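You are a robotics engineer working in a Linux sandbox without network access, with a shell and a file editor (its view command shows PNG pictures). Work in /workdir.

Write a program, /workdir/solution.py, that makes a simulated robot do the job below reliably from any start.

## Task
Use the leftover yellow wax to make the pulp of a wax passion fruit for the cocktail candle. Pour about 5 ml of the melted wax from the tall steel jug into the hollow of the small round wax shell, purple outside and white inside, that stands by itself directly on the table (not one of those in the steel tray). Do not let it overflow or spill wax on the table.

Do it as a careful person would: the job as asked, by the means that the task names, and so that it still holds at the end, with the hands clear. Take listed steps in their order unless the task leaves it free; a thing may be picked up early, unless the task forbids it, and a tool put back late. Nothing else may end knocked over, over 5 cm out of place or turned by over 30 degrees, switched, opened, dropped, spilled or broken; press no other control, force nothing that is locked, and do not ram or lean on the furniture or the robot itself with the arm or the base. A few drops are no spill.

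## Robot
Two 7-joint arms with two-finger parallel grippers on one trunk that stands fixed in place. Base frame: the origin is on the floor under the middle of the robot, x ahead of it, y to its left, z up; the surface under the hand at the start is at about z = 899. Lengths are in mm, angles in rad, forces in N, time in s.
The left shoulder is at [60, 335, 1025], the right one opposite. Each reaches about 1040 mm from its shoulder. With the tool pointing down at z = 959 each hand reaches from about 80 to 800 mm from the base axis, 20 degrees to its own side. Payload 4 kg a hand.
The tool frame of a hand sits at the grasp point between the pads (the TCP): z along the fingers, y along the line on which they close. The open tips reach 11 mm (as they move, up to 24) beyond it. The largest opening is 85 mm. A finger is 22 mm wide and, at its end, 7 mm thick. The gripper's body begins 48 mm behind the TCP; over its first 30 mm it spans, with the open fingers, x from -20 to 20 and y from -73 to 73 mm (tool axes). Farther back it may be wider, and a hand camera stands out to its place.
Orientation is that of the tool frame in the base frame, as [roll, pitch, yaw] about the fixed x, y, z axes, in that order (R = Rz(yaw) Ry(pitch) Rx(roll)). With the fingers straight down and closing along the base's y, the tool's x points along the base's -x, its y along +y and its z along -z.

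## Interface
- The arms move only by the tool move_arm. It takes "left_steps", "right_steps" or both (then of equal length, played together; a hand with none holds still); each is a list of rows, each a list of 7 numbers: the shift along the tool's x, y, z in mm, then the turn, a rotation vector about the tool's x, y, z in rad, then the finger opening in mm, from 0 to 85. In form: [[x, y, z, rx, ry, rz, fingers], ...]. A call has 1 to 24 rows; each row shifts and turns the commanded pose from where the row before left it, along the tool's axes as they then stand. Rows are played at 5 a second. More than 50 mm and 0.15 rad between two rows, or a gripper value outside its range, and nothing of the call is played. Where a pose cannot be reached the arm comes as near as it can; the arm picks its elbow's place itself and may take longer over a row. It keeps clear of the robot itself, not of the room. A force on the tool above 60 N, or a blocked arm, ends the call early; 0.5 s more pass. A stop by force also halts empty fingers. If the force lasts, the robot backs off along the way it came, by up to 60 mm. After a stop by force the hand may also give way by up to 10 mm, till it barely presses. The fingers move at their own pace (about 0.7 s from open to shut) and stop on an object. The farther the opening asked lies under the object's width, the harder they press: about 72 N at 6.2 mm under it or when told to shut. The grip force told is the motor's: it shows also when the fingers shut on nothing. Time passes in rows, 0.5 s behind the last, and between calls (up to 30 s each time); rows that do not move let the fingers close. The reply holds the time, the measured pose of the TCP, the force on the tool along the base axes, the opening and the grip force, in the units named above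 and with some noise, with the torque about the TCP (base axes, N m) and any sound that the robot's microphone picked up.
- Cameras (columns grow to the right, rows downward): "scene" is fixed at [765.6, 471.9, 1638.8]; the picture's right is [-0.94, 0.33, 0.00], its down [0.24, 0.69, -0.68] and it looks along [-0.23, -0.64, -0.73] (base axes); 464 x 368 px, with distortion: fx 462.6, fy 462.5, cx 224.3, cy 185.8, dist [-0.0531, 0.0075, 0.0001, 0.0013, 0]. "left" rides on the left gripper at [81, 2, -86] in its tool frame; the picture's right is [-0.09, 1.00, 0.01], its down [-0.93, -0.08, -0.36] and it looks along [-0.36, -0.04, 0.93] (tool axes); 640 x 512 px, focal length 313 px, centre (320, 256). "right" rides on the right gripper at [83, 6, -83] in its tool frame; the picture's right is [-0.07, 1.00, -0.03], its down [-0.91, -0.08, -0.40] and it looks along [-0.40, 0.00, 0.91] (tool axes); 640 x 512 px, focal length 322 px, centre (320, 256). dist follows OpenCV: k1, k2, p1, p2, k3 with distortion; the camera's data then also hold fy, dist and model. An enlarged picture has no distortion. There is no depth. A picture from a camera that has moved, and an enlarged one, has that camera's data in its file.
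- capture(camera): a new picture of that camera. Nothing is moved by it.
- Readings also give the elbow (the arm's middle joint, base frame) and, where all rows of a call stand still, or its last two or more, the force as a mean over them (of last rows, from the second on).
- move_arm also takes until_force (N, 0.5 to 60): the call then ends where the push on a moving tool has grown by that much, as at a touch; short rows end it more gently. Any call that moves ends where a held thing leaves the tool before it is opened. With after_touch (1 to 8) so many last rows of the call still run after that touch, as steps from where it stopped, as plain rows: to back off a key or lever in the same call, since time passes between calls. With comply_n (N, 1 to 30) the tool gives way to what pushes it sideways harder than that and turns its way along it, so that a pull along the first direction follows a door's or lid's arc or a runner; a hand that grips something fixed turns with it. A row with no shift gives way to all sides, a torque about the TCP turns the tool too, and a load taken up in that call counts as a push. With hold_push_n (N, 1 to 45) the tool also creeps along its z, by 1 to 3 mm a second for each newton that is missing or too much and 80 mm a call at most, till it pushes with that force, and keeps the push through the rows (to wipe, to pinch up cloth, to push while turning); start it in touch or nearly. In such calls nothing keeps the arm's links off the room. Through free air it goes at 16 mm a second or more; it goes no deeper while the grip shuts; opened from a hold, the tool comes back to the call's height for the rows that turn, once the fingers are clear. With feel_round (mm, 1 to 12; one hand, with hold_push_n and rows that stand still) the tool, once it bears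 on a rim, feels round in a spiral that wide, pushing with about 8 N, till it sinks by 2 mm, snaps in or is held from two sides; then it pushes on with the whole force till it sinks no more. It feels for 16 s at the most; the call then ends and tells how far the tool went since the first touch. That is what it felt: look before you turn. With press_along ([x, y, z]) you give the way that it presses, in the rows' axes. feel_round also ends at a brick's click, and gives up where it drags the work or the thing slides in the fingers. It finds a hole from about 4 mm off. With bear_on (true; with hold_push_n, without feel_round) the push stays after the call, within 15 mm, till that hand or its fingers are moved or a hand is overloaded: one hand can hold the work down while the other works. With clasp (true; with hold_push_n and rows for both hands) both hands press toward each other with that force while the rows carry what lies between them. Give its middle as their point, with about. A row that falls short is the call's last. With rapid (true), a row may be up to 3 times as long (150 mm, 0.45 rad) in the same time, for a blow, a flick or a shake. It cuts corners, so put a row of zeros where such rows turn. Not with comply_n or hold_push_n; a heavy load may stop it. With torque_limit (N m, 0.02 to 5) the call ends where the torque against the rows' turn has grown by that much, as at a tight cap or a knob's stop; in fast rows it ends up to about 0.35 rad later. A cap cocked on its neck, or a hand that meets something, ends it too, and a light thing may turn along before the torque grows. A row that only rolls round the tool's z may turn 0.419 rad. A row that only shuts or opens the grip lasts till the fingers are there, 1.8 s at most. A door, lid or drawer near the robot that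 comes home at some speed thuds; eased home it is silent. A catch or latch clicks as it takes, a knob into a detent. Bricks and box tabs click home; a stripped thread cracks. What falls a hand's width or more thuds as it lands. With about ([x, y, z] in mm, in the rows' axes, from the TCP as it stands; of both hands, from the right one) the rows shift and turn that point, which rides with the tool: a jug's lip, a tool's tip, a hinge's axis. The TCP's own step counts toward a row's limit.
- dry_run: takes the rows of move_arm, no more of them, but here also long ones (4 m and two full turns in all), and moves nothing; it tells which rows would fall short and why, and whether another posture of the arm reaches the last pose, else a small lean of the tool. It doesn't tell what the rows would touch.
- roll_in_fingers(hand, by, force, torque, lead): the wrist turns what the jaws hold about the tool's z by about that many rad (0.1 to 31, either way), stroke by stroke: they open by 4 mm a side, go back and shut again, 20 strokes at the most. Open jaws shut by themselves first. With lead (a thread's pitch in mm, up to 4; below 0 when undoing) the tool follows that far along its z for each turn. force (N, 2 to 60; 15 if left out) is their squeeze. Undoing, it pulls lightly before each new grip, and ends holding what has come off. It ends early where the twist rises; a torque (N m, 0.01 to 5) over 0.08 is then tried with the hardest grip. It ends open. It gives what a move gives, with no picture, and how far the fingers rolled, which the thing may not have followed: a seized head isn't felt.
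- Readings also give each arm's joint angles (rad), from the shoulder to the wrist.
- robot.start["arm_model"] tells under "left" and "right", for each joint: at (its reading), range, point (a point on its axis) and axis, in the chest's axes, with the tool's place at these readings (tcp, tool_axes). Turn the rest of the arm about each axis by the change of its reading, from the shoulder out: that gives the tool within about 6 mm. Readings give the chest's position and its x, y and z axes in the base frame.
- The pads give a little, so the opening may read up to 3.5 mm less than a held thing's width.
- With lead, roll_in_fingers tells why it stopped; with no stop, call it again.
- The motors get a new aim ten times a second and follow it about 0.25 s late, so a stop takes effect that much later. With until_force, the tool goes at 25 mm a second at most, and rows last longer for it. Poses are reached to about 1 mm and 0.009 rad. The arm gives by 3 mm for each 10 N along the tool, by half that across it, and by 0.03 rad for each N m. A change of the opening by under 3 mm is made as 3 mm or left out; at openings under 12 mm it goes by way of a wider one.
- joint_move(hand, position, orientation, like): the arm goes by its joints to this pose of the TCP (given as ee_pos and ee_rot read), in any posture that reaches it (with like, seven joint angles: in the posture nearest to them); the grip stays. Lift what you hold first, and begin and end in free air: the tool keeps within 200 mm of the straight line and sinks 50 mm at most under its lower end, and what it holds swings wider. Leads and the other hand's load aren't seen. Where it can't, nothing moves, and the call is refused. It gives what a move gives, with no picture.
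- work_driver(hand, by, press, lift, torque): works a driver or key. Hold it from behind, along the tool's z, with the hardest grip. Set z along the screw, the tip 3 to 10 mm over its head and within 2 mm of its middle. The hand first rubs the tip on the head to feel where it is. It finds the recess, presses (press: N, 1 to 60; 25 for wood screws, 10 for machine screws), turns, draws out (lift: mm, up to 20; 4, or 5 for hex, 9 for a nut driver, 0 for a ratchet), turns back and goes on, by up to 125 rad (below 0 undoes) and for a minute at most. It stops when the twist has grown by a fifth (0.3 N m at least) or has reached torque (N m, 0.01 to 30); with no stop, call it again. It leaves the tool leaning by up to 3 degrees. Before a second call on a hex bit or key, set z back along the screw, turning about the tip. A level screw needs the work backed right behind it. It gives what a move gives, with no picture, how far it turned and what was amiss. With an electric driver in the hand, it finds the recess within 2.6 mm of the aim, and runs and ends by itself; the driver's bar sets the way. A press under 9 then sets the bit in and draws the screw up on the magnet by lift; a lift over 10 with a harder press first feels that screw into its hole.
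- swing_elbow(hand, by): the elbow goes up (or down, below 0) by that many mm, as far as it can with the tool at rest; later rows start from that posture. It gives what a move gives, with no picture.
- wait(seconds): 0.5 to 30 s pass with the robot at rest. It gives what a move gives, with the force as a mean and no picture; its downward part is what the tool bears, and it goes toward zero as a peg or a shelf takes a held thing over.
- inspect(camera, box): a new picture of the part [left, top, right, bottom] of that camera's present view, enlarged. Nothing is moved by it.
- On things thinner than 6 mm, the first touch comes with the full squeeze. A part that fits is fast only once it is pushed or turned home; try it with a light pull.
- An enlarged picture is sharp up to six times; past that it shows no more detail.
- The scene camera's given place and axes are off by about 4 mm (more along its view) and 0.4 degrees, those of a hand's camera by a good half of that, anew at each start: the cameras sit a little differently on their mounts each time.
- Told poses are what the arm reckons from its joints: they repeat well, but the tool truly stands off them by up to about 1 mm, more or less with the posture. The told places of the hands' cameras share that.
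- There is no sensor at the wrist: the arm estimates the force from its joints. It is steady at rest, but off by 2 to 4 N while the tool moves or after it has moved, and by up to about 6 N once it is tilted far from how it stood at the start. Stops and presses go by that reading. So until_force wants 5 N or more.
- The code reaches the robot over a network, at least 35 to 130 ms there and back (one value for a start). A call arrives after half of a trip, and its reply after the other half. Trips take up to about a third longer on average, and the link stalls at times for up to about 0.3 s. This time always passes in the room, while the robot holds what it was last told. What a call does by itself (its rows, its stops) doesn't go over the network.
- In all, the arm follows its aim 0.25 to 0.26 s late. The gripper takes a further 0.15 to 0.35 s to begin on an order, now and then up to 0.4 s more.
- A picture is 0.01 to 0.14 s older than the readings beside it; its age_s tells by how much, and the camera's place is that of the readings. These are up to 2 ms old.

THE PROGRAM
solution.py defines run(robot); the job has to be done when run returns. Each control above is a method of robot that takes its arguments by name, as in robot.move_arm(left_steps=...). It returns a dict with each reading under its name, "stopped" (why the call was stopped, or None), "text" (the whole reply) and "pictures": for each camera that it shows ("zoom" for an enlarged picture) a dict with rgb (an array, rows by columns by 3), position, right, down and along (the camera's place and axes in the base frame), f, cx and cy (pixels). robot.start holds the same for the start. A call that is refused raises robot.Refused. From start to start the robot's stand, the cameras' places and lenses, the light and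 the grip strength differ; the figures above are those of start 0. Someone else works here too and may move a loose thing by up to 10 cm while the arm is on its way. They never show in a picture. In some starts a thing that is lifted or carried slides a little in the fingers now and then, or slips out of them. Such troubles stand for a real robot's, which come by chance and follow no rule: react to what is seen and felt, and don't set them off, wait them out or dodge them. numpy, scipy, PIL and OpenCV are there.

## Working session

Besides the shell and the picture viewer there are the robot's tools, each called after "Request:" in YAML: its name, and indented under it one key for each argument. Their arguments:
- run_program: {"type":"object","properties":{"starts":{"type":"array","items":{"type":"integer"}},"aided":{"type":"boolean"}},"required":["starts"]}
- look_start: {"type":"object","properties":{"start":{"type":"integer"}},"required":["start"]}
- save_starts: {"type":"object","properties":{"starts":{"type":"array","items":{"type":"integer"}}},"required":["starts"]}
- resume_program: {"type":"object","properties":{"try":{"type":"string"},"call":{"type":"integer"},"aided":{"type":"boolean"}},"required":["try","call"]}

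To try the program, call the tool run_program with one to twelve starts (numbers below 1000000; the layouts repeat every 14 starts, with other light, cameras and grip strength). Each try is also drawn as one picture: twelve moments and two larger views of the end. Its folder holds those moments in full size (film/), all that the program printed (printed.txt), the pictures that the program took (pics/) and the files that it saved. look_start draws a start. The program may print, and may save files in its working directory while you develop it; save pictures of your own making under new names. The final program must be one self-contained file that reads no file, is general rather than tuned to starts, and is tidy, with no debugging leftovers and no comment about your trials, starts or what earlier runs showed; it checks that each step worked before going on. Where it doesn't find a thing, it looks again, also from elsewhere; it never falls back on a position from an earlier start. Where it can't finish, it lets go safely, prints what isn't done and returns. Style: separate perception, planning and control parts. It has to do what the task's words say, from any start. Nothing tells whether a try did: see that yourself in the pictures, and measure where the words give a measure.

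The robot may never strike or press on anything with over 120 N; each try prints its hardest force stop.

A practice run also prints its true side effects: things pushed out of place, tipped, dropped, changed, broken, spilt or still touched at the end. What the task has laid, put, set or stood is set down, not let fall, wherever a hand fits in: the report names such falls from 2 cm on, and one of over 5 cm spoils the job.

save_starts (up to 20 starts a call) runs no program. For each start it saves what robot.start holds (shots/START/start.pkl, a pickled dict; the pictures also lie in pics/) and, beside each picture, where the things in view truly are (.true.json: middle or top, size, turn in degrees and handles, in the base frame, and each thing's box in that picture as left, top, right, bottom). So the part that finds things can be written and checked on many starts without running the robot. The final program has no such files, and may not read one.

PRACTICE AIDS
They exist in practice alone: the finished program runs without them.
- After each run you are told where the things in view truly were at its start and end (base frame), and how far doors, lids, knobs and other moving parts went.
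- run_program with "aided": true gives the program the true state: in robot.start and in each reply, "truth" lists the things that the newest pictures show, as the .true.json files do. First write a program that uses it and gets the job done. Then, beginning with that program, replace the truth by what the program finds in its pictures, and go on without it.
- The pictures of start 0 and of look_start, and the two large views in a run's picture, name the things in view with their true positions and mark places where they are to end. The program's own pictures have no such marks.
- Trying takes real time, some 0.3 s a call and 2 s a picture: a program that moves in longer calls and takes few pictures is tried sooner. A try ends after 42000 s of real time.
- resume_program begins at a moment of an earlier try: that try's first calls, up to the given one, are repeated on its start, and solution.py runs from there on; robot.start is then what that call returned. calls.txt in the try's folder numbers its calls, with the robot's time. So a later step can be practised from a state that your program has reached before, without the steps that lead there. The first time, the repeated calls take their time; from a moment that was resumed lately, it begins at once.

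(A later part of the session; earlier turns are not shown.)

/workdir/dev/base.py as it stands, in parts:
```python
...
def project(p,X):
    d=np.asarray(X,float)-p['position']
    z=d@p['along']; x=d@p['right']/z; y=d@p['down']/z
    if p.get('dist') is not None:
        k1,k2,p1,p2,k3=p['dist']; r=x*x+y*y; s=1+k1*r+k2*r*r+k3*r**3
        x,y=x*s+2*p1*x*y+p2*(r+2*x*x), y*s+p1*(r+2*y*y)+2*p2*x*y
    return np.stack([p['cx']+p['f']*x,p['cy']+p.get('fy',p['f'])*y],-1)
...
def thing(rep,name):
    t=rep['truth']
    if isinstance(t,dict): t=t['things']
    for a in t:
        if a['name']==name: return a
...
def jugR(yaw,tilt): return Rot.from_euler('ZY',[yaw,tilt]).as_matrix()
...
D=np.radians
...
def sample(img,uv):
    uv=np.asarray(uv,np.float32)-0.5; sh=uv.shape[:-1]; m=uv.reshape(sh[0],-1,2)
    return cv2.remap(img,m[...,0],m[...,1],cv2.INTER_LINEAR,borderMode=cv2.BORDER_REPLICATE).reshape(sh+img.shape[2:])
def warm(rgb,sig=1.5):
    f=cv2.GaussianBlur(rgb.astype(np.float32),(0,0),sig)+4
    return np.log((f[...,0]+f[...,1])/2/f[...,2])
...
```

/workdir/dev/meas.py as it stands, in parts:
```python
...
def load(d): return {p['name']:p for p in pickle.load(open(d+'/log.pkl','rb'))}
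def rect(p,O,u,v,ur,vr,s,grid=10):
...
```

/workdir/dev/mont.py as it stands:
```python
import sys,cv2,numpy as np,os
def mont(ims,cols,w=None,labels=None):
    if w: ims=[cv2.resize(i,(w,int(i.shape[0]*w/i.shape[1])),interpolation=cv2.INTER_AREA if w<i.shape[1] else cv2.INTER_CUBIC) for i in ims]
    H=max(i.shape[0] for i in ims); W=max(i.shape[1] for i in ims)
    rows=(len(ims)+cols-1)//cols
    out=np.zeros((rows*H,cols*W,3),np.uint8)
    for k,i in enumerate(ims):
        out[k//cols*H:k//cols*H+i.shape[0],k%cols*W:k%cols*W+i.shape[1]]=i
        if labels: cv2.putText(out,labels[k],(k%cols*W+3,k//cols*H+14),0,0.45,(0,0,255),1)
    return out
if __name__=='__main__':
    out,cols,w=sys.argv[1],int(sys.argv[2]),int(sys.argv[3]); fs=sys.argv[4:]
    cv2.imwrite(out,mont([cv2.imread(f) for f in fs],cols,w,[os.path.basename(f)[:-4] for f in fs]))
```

View /workdir/view/a.png

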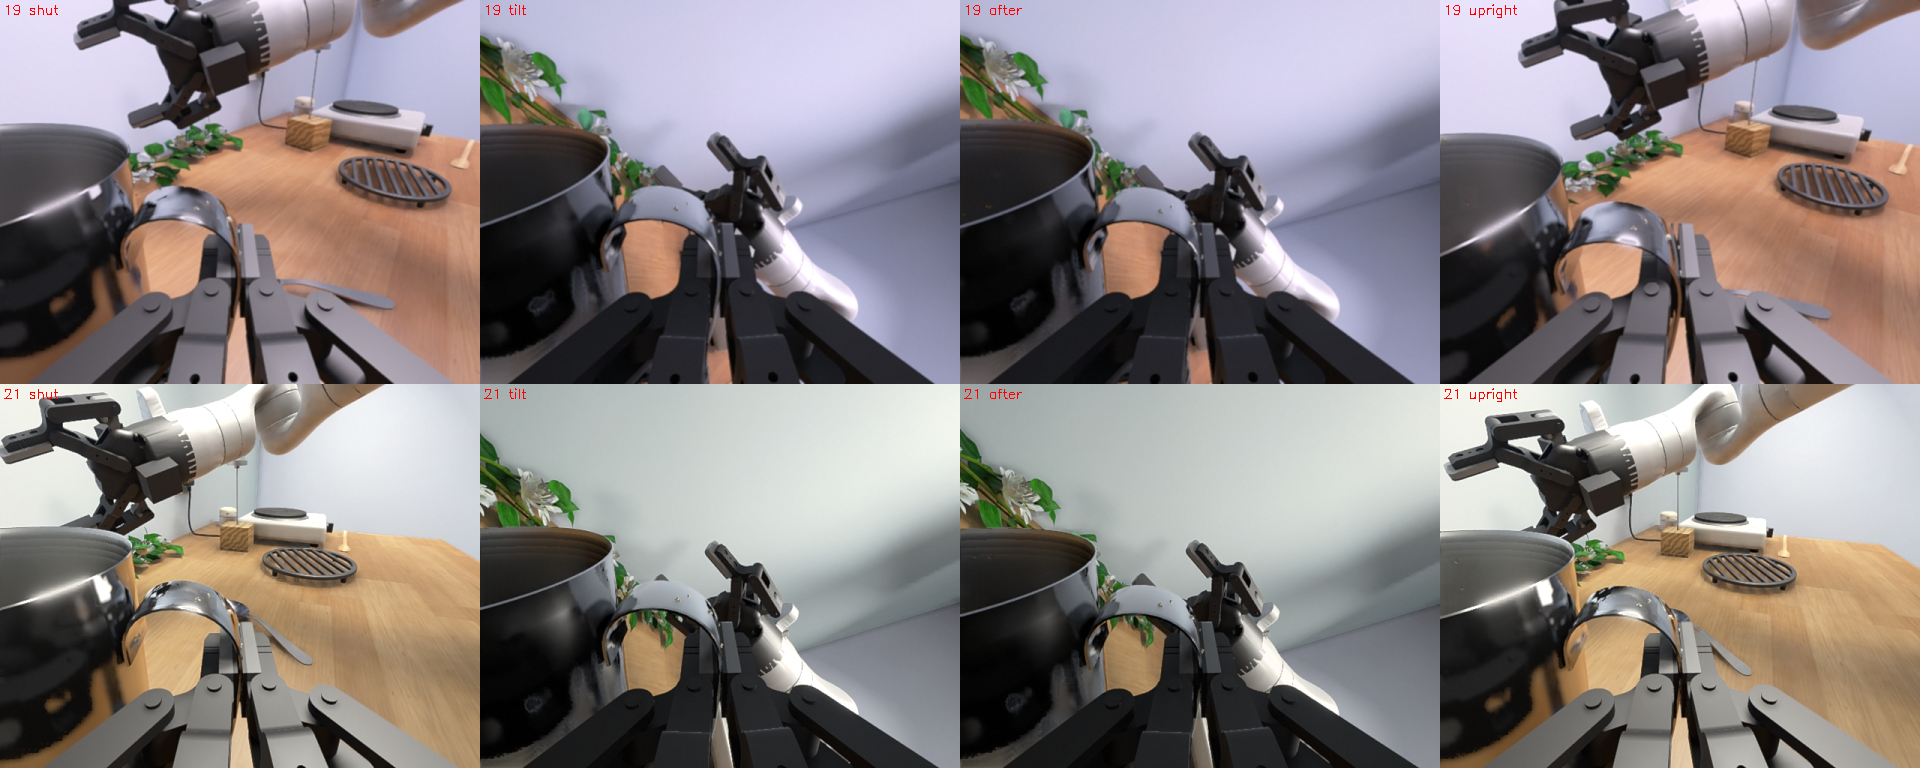

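```bash
cd /workdir
python3 - <<'E'
import sys; sys.path.insert(0,'/workdir/dev')
from meas import *
L=load('runs/003_start0'); print(list(L))
j=thing(L['jside15_z'],'steel pouring jug'); y=np.radians(j['yaw']); Rj=jugR(y,0); O=np.array(j['handles'][0])-Rj@[-94.3,0,100]
print(Rj.T@(L['jside15_z']['position']-O))
a=rect(L['jside15_z'],O+Rj[:,1]*12*np.sign((Rj.T@(L['jside15_z']['position']-O))[1]),Rj[:,0],Z,(-105,-35),(10,165),6)
L=load('runs/007_start14'); print(list(L))
j=thing(L['pre'],'steel pouring jug'); y=np.radians(j['yaw']); Rj=jugR(y,0); O=np.array(j['handles'][0])-Rj@[-94.3,0,100]
print(Rj.T@(L['pre']['position']-O))
b=rect(L['pre'],O+Rj[:,1]*12,Rj[:,0],Z,(-105,-35),(10,165),6)
cv2.imwrite('view/a.png',np.hstack([a,b,cv2.resize(L['pre']['rgb'][:,:,::-1],(1162,930))]))
E
```

```text
['jtop', 'jtop_z', 'j60', 'j60_z', 'j60b', 'j60b_z', 'stop', 'stop_z', 's70', 's70_z', 's70b', 's70b_z', 's45', 's45_z', 's30', 's30_z', 'jside45', 'jside45_z', 'jside25', 'jside25_z', 'jside15', 'jside15_z', 'sl45', 'sl45_z', 'sl28', 'sl28_z']
[-21.97976196 254.21580039 160.6       ]
['wide', 'jtop', 'jtop_z', 'stop_z', 'jobl', 'jobl_z', 'sobl_z', 'pre', 'shut', 'lift', 'rempty', 'rempty_z', 'tilt', 'full', 'full_z']
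[-93.84820163 170.78212986 251.7       ]
```

View /workdir/view/a.png

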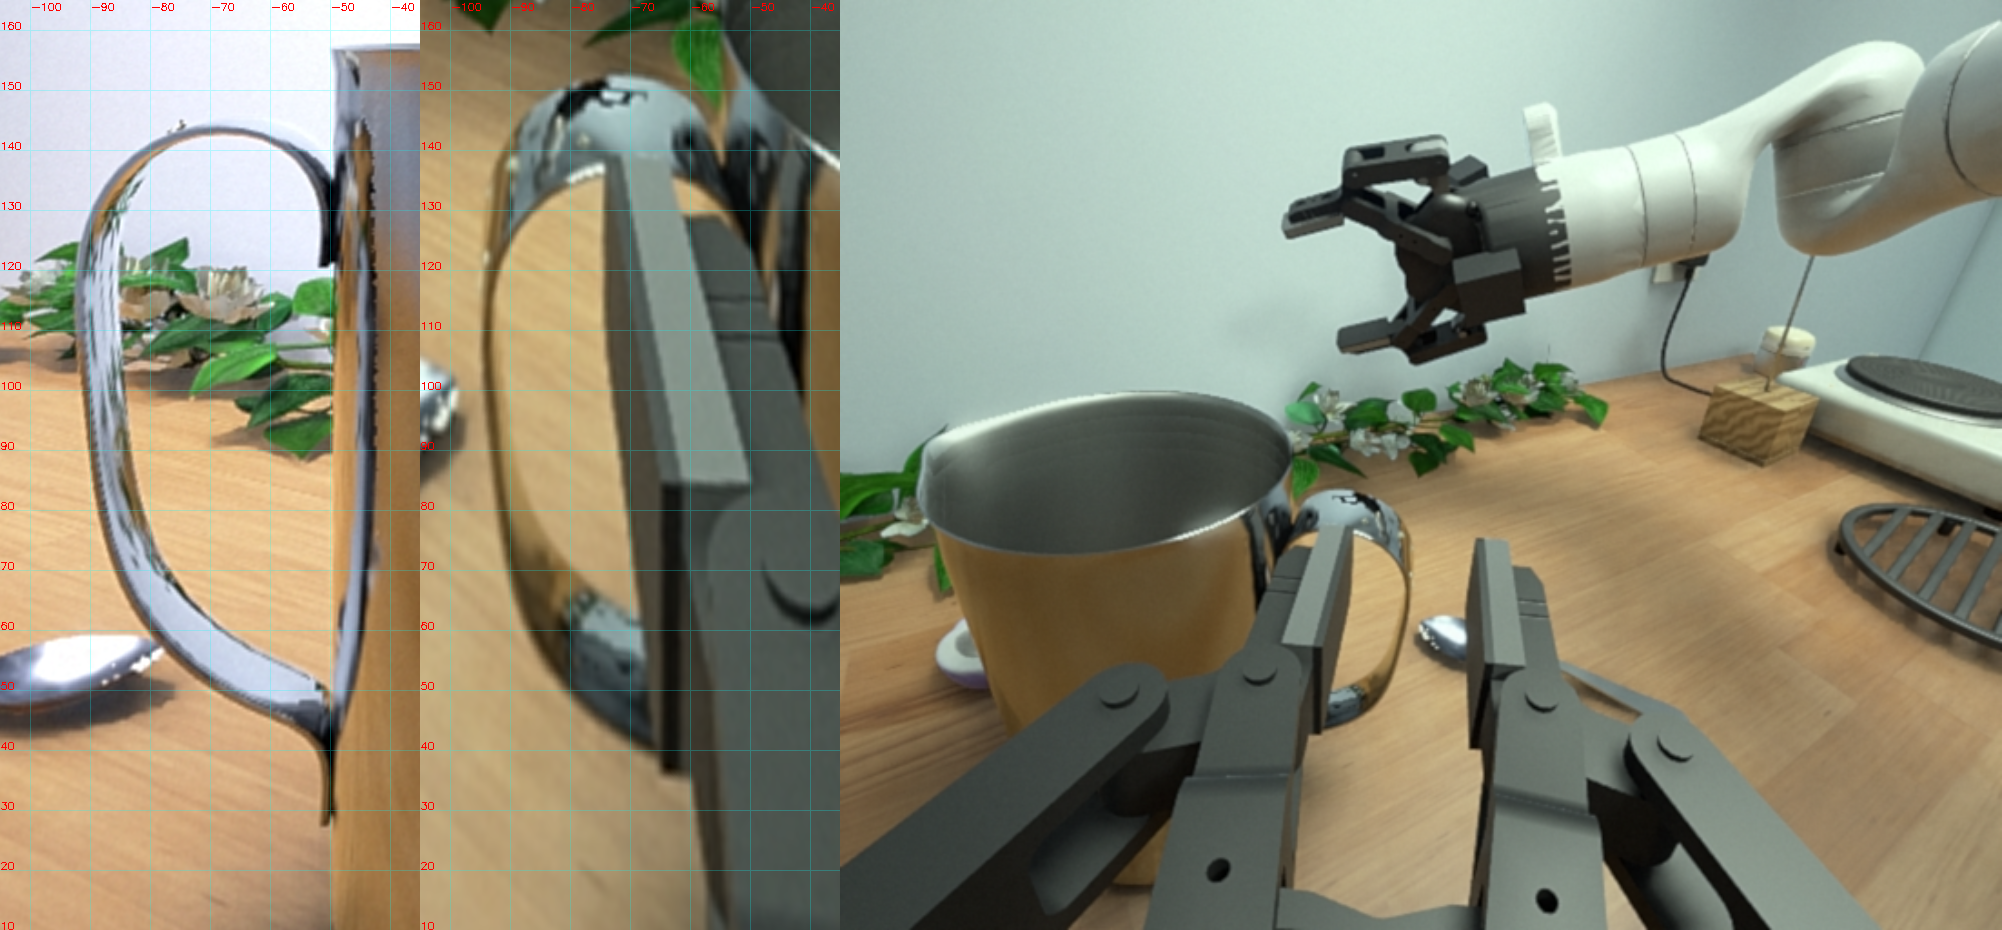

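Request:
save_starts:
  starts: [100,101,102,103,104,105,106,107,108,109,110,111,112,113,114,115,116,117,118,119]

```text
shots/100: start.pkl, pics/000_scene.true.json, pics/000_right.true.json, pics/000_left.true.json
shots/101: start.pkl, pics/000_scene.true.json, pics/000_right.true.json, pics/000_left.true.json
shots/102: start.pkl, pics/000_scene.true.json, pics/000_right.true.json, pics/000_left.true.json
shots/103: start.pkl, pics/000_scene.true.json, pics/000_right.true.json, pics/000_left.true.json
shots/104: start.pkl, pics/000_scene.true.json, pics/000_right.true.json, pics/000_left.true.json
shots/105: start.pkl, pics/000_scene.true.json, pics/000_right.true.json, pics/000_left.true.json
shots/106: start.pkl, pics/000_scene.true.json, pics/000_right.true.json, pics/000_left.true.json
shots/107: start.pkl, pics/000_scene.true.json, pics/000_right.true.json, pics/000_left.true.json
shots/108: start.pkl, pics/000_scene.true.json, pics/000_right.true.json, pics/000_left.true.json
shots/109: start.pkl, pics/000_scene.true.json, pics/000_right.true.json, pics/000_left.true.json
shots/110: start.pkl, pics/000_scene.true.json, pics/000_right.true.json, pics/000_left.true.json
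shots/111: start.pkl, pics/000_scene.true.json, pics/000_right.true.json, pics/000_left.true.json
shots/112: start.pkl, pics/000_scene.true.json, pics/000_right.true.json, pics/000_left.true.json
shots/113: start.pkl, pics/000_scene.true.json, pics/000_right.true.json, pics/000_left.true.json
shots/114: start.pkl, pics/000_scene.true.json, pics/000_right.true.json, pics/000_left.true.json
shots/115: start.pkl, pics/000_scene.true.json, pics/000_right.true.json, pics/000_left.true.json
shots/116: start.pkl, pics/000_scene.true.json, pics/000_right.true.json, pics/000_left.true.json
shots/117: start.pkl, pics/000_scene.true.json, pics/000_right.true.json, pics/000_left.true.json
shots/118: start.pkl, pics/000_scene.true.json, pics/000_right.true.json, pics/000_left.true.json
shots/119: start.pkl, pics/000_scene.true.json, pics/000_right.true.json, pics/000_left.true.json
```

```bash
cd /workdir; ls shots/100 shots/100/pics; cat > dev/t1.py <<'E'
import sys,json,glob; sys.path.insert(0,'/workdir/dev')
from meas import *
rows=[]
for d in sorted(glob.glob('shots/*'),key=lambda d:(int(d[6:])%14,int(d[6:]))):
    T={}
    for f in glob.glob(d+'/**/*.true.json',recursive=True):
        t=json.load(open(f)); t=t['things'] if isinstance(t,dict) else t
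        for a in t: T[a['name']]=a
    S=pickle.load(open(d+'/start.pkl','rb'))
    j=T['steel pouring jug']; s=T['wax fruit shell']; g=[a for n,a in T.items() if 'cocktail' in n or 'glass' in n.split()[-1]]
    u=jugR(D(50),0)
    gl=[(u.T@(np.array(a['centre'])-s['centre']))[:2].round() for a in g[:1]]
    print(d[6:],'jug',j['centre'][:2],j['yaw'],j['size'],'sh',s['centre'][:2],s['yaw'],s['size'][0],'gl',*gl,'L',np.round(S['left_ee_pos']),'R',np.round(S['right_ee_pos']))
print([a['name'] for a in g],S['left_ee_rot'])
E
python3 dev/t1.py | sed 's/\.0//g; s/\. / /g; s/, /,/g'
```

```text
shots/100:
pics
start.pkl

shots/100/pics:
000_left.json
000_left.png
000_left.true.json
000_right.json
000_right.png
000_right.true.json
000_scene.json
000_scene.png
000_scene.true.json
0 jug [689,-47] 52 [148,104,155] sh [800,28] -103 43 gl [120 124.] L [ 430  162 1130.] R [ 350 -137 1186.]
14 jug [689,-47] 52 [148,104,155] sh [800,28] -103 43 gl L [ 353  130 1162.] R [ 330 -179 1206.]
112 jug [689,-47] 52 [148,104,155] sh [800,28] -103 43 gl [120 124.] L [ 418  191 1130.] R [ 341 -160 1188.]
1 jug [747,-44] 44 [148,104,155] sh [846,33] -111 43 gl L [ 433  155 1135.] R [ 344 -152 1208.]
15 jug [747,-44] 44 [148,104,155] sh [846,33] -111 43 gl L [ 407  214 1135.] R [ 434 -152 1134.]
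113 jug [747,-44] 44 [148,104,155] sh [846,33] -111 43 gl L [ 411  205 1135.] R [ 426 -172 1135.]
2 jug [708,-60] 22 [148,104,155] sh [808,38] -106 43 gl L [ 355  126 1199.] R [ 421 -183 1122.]
16 jug [708,-60] 22 [148,104,155] sh [808,38] -106 43 gl [198 106.] L [ 433  154 1123.] R [ 353 -132 1194.]
100 jug [708,-60] 22 [148,104,155] sh [808,38] -106 43 gl L [ 424  177 1150.] R [ 406 -214 1123.]
114 jug [708,-60] 22 [148,104,155] sh [808,38] -106 43 gl L [ 346  147 1191.] R [ 409 -209 1144.]
3 jug [650,13] 20 [148,104,155] sh [760,100] -97 43 gl L [ 342  158 1209.] R [ 353 -128 1209.]
17 jug [650,13] 20 [148,104,155] sh [760,100] -97 43 gl L [ 330  180 1189.] R [ 432 -157 1125.]
101 jug [650,13] 20 [148,104,155] sh [760,100] -97 43 gl L [ 321  195 1212.] R [ 357 -119 1147.]
115 jug [650,13] 20 [148,104,155] sh [760,100] -97 43 gl L [ 329  182 1188.] R [ 348 -142 1163.]
4 jug [666,-97] 29 [148,104,155] sh [783,-7] -94 43 gl [115  82.] L [ 425  175 1139.] R [ 330 -182 1210.]
18 jug [666,-97] 29 [148,104,155] sh [783,-7] -94 43 gl [115  82.] L [ 422  182 1138.] R [ 330 -180 1210.]
102 jug [666,-97] 29 [148,104,155] sh [783,-7] -94 43 gl L [ 359  115 1173.] R [ 392 -240 1172.]
116 jug [666,-97] 29 [148,104,155] sh [783,-7] -94 43 gl L [ 346  147 1176.] R [ 339 -162 1186.]
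5 jug [741,-45] 38 [148,104,155] sh [833,37] -75 43 gl L [ 408  212 1162.] R [ 350 -138 1166.]
19 jug [741,-45] 38 [148,104,155] sh [833,37] -75 43 gl L [ 341  160 1216.] R [ 353 -128 1194.]
103 jug [741,-45] 38 [148,104,155] sh [833,37] -75 43 gl L [ 407  215 1127.] R [ 356 -122 1176.]
117 jug [741,-45] 38 [148,104,155] sh [833,37] -75 43 gl L [ 427  170 1127.] R [ 434 -153 1126.]
6 jug [725,-168] 38 [148,104,155] sh [818,-89] -78 43 gl L [ 443  124 1122.] R [ 315 -206 1222.]
104 jug [725,-168] 38 [148,104,155] sh [818,-89] -78 43 gl L [ 366   87 1178.] R [ 410 -207 1164.]
118 jug [725,-168] 38 [148,104,155] sh [818,-89] -78 43 gl L [ 372   55 1166.] R [ 385 -251 1193.]
7 jug [675,-77] 19 [148,104,155] sh [769,-6] -95 43 gl L [ 359  113 1170.] R [ 394 -238 1129.]
105 jug [675,-77] 19 [148,104,155] sh [769,-6] -95 43 gl L [ 344  153 1185.] R [ 344 -153 1203.]
119 jug [675,-77] 19 [148,104,155] sh [769,-6] -95 43 gl L [ 352  132 1180.] R [ 404 -219 1171.]
8 jug [697,-23] 36 [148,104,155] sh [783,78] -106 43 gl L [ 331  180 1184.] R [ 357 -117 1200.]
106 jug [697,-23] 36 [148,104,155] sh [783,78] -106 43 gl [118  71.] L [ 426  173 1138.] R [ 356 -121 1185.]
9 jug [689,-66] 25 [148,104,155] sh [778,11] -108 43 gl L [ 418  192 1130.] R [ 431 -159 1130.]
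107 jug [689,-66] 25 [148,104,155] sh [778,11] -108 43 gl L [ 348  142 1216.] R [ 332 -177 1218.]
10 jug [656,-61] 47 [148,104,155] sh [787,25] -86 43 gl L [ 346  149 1164.] R [ 338 -164 1200.]
108 jug [656,-61] 47 [148,104,155] sh [787,25] -86 43 gl [129  49.] L [ 428  169 1124.] R [ 333 -175 1211.]
11 jug [668,-31] 41 [148,104,155] sh [754,78] -111 43 gl L [ 354  128 1173.] R [ 363 -100 1187.]
109 jug [668,-31] 41 [148,104,155] sh [754,78] -111 43 gl L [ 352  132 1154.] R [ 419 -188 1134.]
12 jug [663,-78] 37 [148,104,155] sh [768,12] -98 43 gl L [ 363   99 1177.] R [ 353 -129 1180.]
110 jug [663,-78] 37 [148,104,155] sh [768,12] -98 43 gl [148   4.] L [ 442  126 1135.] R [ 416 -198 1136.]
13 jug [671,-44] 56 [148,104,155] sh [754,32] -77 43 gl L [ 357  117 1171.] R [ 416 -197 1144.]
111 jug [671,-44] 56 [148,104,155] sh [754,32] -77 43 gl [189  47.] L [ 411  207 1122.] R [ 418 -190 1122.]
['cocktail glass candle'] [-3.141,0,-3.142]
```

```bash
cd /workdir; cat > dev/t1.py <<'E'
import sys,json,glob; sys.path.insert(0,'/workdir/dev')
from meas import *
for d in sorted(glob.glob('runs/007*')+glob.glob('runs/010*'),key=lambda d:int(d.split('start')[1])%14):
    L=load(d); w=L['wide']; s=thing(w,'wax fruit shell'); g=thing(w,'cocktail glass candle'); j=thing(w,'steel pouring jug')
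    t=w['truth']; t=t['things'] if isinstance(t,dict) else t
    h=[a for a in t if 'holder' in a['name']][0]
    u=jugR(D(50),0)
    print(d[5:],(u.T@(np.array(g['centre'])-s['centre']))[:2].round(),g['centre'],'holder',h['centre'],h['yaw'],'jug',(u.T@(np.array(j['centre'])-s['centre']))[:2].round())
print([(a['name'],a['centre'],a['size']) for a in t])
S=pickle.load(open('shots/0/start.pkl','rb')); print(S['arm_model']['left']['range'])
E
python3 dev/t1.py | sed 's/\.0//g; s/\. / /g; s/, /,/g'
```

```text
Traceback (most recent call last):
  File "/workdir/dev/t1.py", line 8, in <module>
    print(d[5:],(u.T@(np.array(g['centre'])-s['centre']))[:2].round(),g['centre'],'holder',h['centre'],h['yaw'],'jug',(u.T@(np.array(j['centre'])-s['centre']))[:2].round())
                               ~^^^^^^^^^^
TypeError: 'NoneType' object is not subscriptable
```

```bash
cd /workdir; cat > dev/t1.py <<'E'
import sys,json,glob; sys.path.insert(0,'/workdir/dev')
from meas import *
for d in sorted(glob.glob('runs/007*')+glob.glob('runs/010*'),key=lambda d:int(d.split('start')[1])%14):
    L=load(d); T={}
    for w in list(L.values())[::-1]:
        t=w['truth']; t=t['things'] if isinstance(t,dict) else t
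        for a in t or []: T[a['name']]=a
    s=T['wax fruit shell']; g=T.get('cocktail glass candle'); j=T['steel pouring jug']
    h=[a for n,a in T.items() if 'holder' in n]
    u=jugR(D(50),0)
    print(d[5:],g and (u.T@(np.array(g['centre'])-s['centre']))[:2].round(),g and g['centre'],'holder',[(a['centre'],a['yaw']) for a in h],'jug',(u.T@(np.array(j['centre'])-s['centre']))[:2].round())
print([(a['name'],a['centre'],a['size']) for a in T.values() if abs(a['centre'][1])<600])
S=pickle.load(open('shots/0/start.pkl','rb')); print(S['arm_model']['left']['range'])
E
python3 dev/t1.py | sed 's/\.0//g; s/\. / /g; s/, /,/g'
```

```text
007_start14 [120 124.] [782,200,1002] holder [([785,200,1066],-130)] jug [-129   37.]
007_start1 [196 118.] [881,259,1006] holder [([883,260,1070],-80)] jug [-123   26.]
010_start29 [196 118.] [881,259,1006] holder [([883,260,1070],-80)] jug [-123   26.]
007_start2 [198 106.] [854,258,994] holder [([857,257,1058],-137)] jug [-139   14.]
007_start3 [100  49.] [787,208,997] holder [([789,207,1060],-123)] jug [-137   28.]
007_start4 [115  82.] [794,134,1010] holder [([797,134,1073],-112)] jug [-144   32.]
010_start19 [161  16.] [924,171,998] holder [([925,173,1062],-51)] jug [-122   18.]
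010_start20 [126  34.] [873,29,993] holder [([874,31,1057],-48)] jug [-120   20.]
010_start21 [112  39.] [811,105,1001] holder [([813,104,1064],-135)] jug [-115   26.]
010_start22 [118  71.] [804,214,1009] holder [([806,215,1073],-89)] jug [-133    1.]
010_start23 [158  17.] [866,143,1001] holder [([867,145,1065],-63)] jug [-116   19.]
010_start24 [129  49.] [832,155,994] holder [([834,154,1058],-148)] jug [-150   45.]
010_start25 [159  19.] [842,212,1006] holder [([844,213,1070],-66)] jug [-139   -4.]
010_start26 [148   4.] [860,128,1007] holder [([862,129,1071],-86)] jug [-136   23.]
010_start27 [189  47.] [839,207,993] holder [([841,206,1057],-141)] jug [-112   15.]Traceback (most recent call last):
  File "/workdir/dev/t1.py", line 12, in <module>
    print([(a['name'],a['centre'],a['size']) for a in T.values() if abs(a['centre'][1])<600])
                                  ~^^^^^^^^
KeyError: 'size'
```

```bash
cd /workdir; cat > dev/t1.py <<'E'
import sys,json,glob; sys.path.insert(0,'/workdir/dev')
from meas import *
acc=[];acc2=[]
for d in sorted(glob.glob('runs/007*')+glob.glob('runs/010*')):
    L=load(d); p=L['jtop_z']; j=thing(L['jtop'],'steel pouring jug'); y=D(j['yaw']); Rj=jugR(y,0); O=np.array(j['handles'][0])-Rj@[-94.3,0,100]+155*Z
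    a=np.radians(np.arange(-180,180,1.)); dirs=np.cos(a)[:,None]*Rj[:,0]+np.sin(a)[:,None]*Rj[:,1]; rr=np.arange(44,68,0.1)
    W=warm(p['rgb'],1)
    for it in range(3):
        pr=sample(W,project(p,O+dirs[:,None]*rr[None,:,None])); e=rr[ndi.gaussian_filter1d(pr,4,axis=1,order=1).argmax(1)]
        m=(np.abs(a)>D(50))&(np.abs(a)<D(155)); m&=np.abs(e-ndi.median_filter(e,15))<1
        c=np.linalg.lstsq(np.c_[np.cos(a),np.sin(a),np.ones(360)][m],e[m],rcond=None)[0]; O=O+Rj@[c[0],c[1],0]
    acc.append(e/c[2]*53); print(d,c[2].round(2),end='; ')
    acc2.append(rect(p,O,Rj[:,0]*c[2]/53,Rj[:,1]*c[2]/53,(-95,70),(-60,60),6,0).astype(float))
e=np.median(acc,0); print(); print([(k,round((e[180+k]+e[180-k])/2,1)) for k in range(0,64,3)])
cv2.imwrite('view/a.png',np.hstack([np.mean(acc2,0),acc2[3]]).astype(np.uint8))
E
python3 dev/t1.py | sed 's/np.float64//g'
```

```text
runs/007_start1 51.84; runs/007_start14 52.06; runs/007_start2 52.82; runs/007_start3 52.43; runs/007_start4 54.35; runs/010_start19 53.77; runs/010_start20 53.7; runs/010_start21 52.32; runs/010_start22 53.22; runs/010_start23 53.96; runs/010_start24 52.26; runs/010_start25 52.87; runs/010_start26 53.21; runs/010_start27 53.99; runs/010_start29 53.66; 
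[(0, (60.8)), (3, (60.6)), (6, (59.8)), (9, (58.7)), (12, (57.5)), (15, (56.2)), (18, (55.1)), (21, (54.3)), (24, (53.7)), (27, (53.3)), (30, (53.2)), (33, (53.0)), (36, (53.0)), (39, (53.0)), (42, (53.0)), (45, (53.0)), (48, (53.0)), (51, (53.0)), (54, (53.0)), (57, (53.0)), (60, (53.0)), (63, (53.0))]
```

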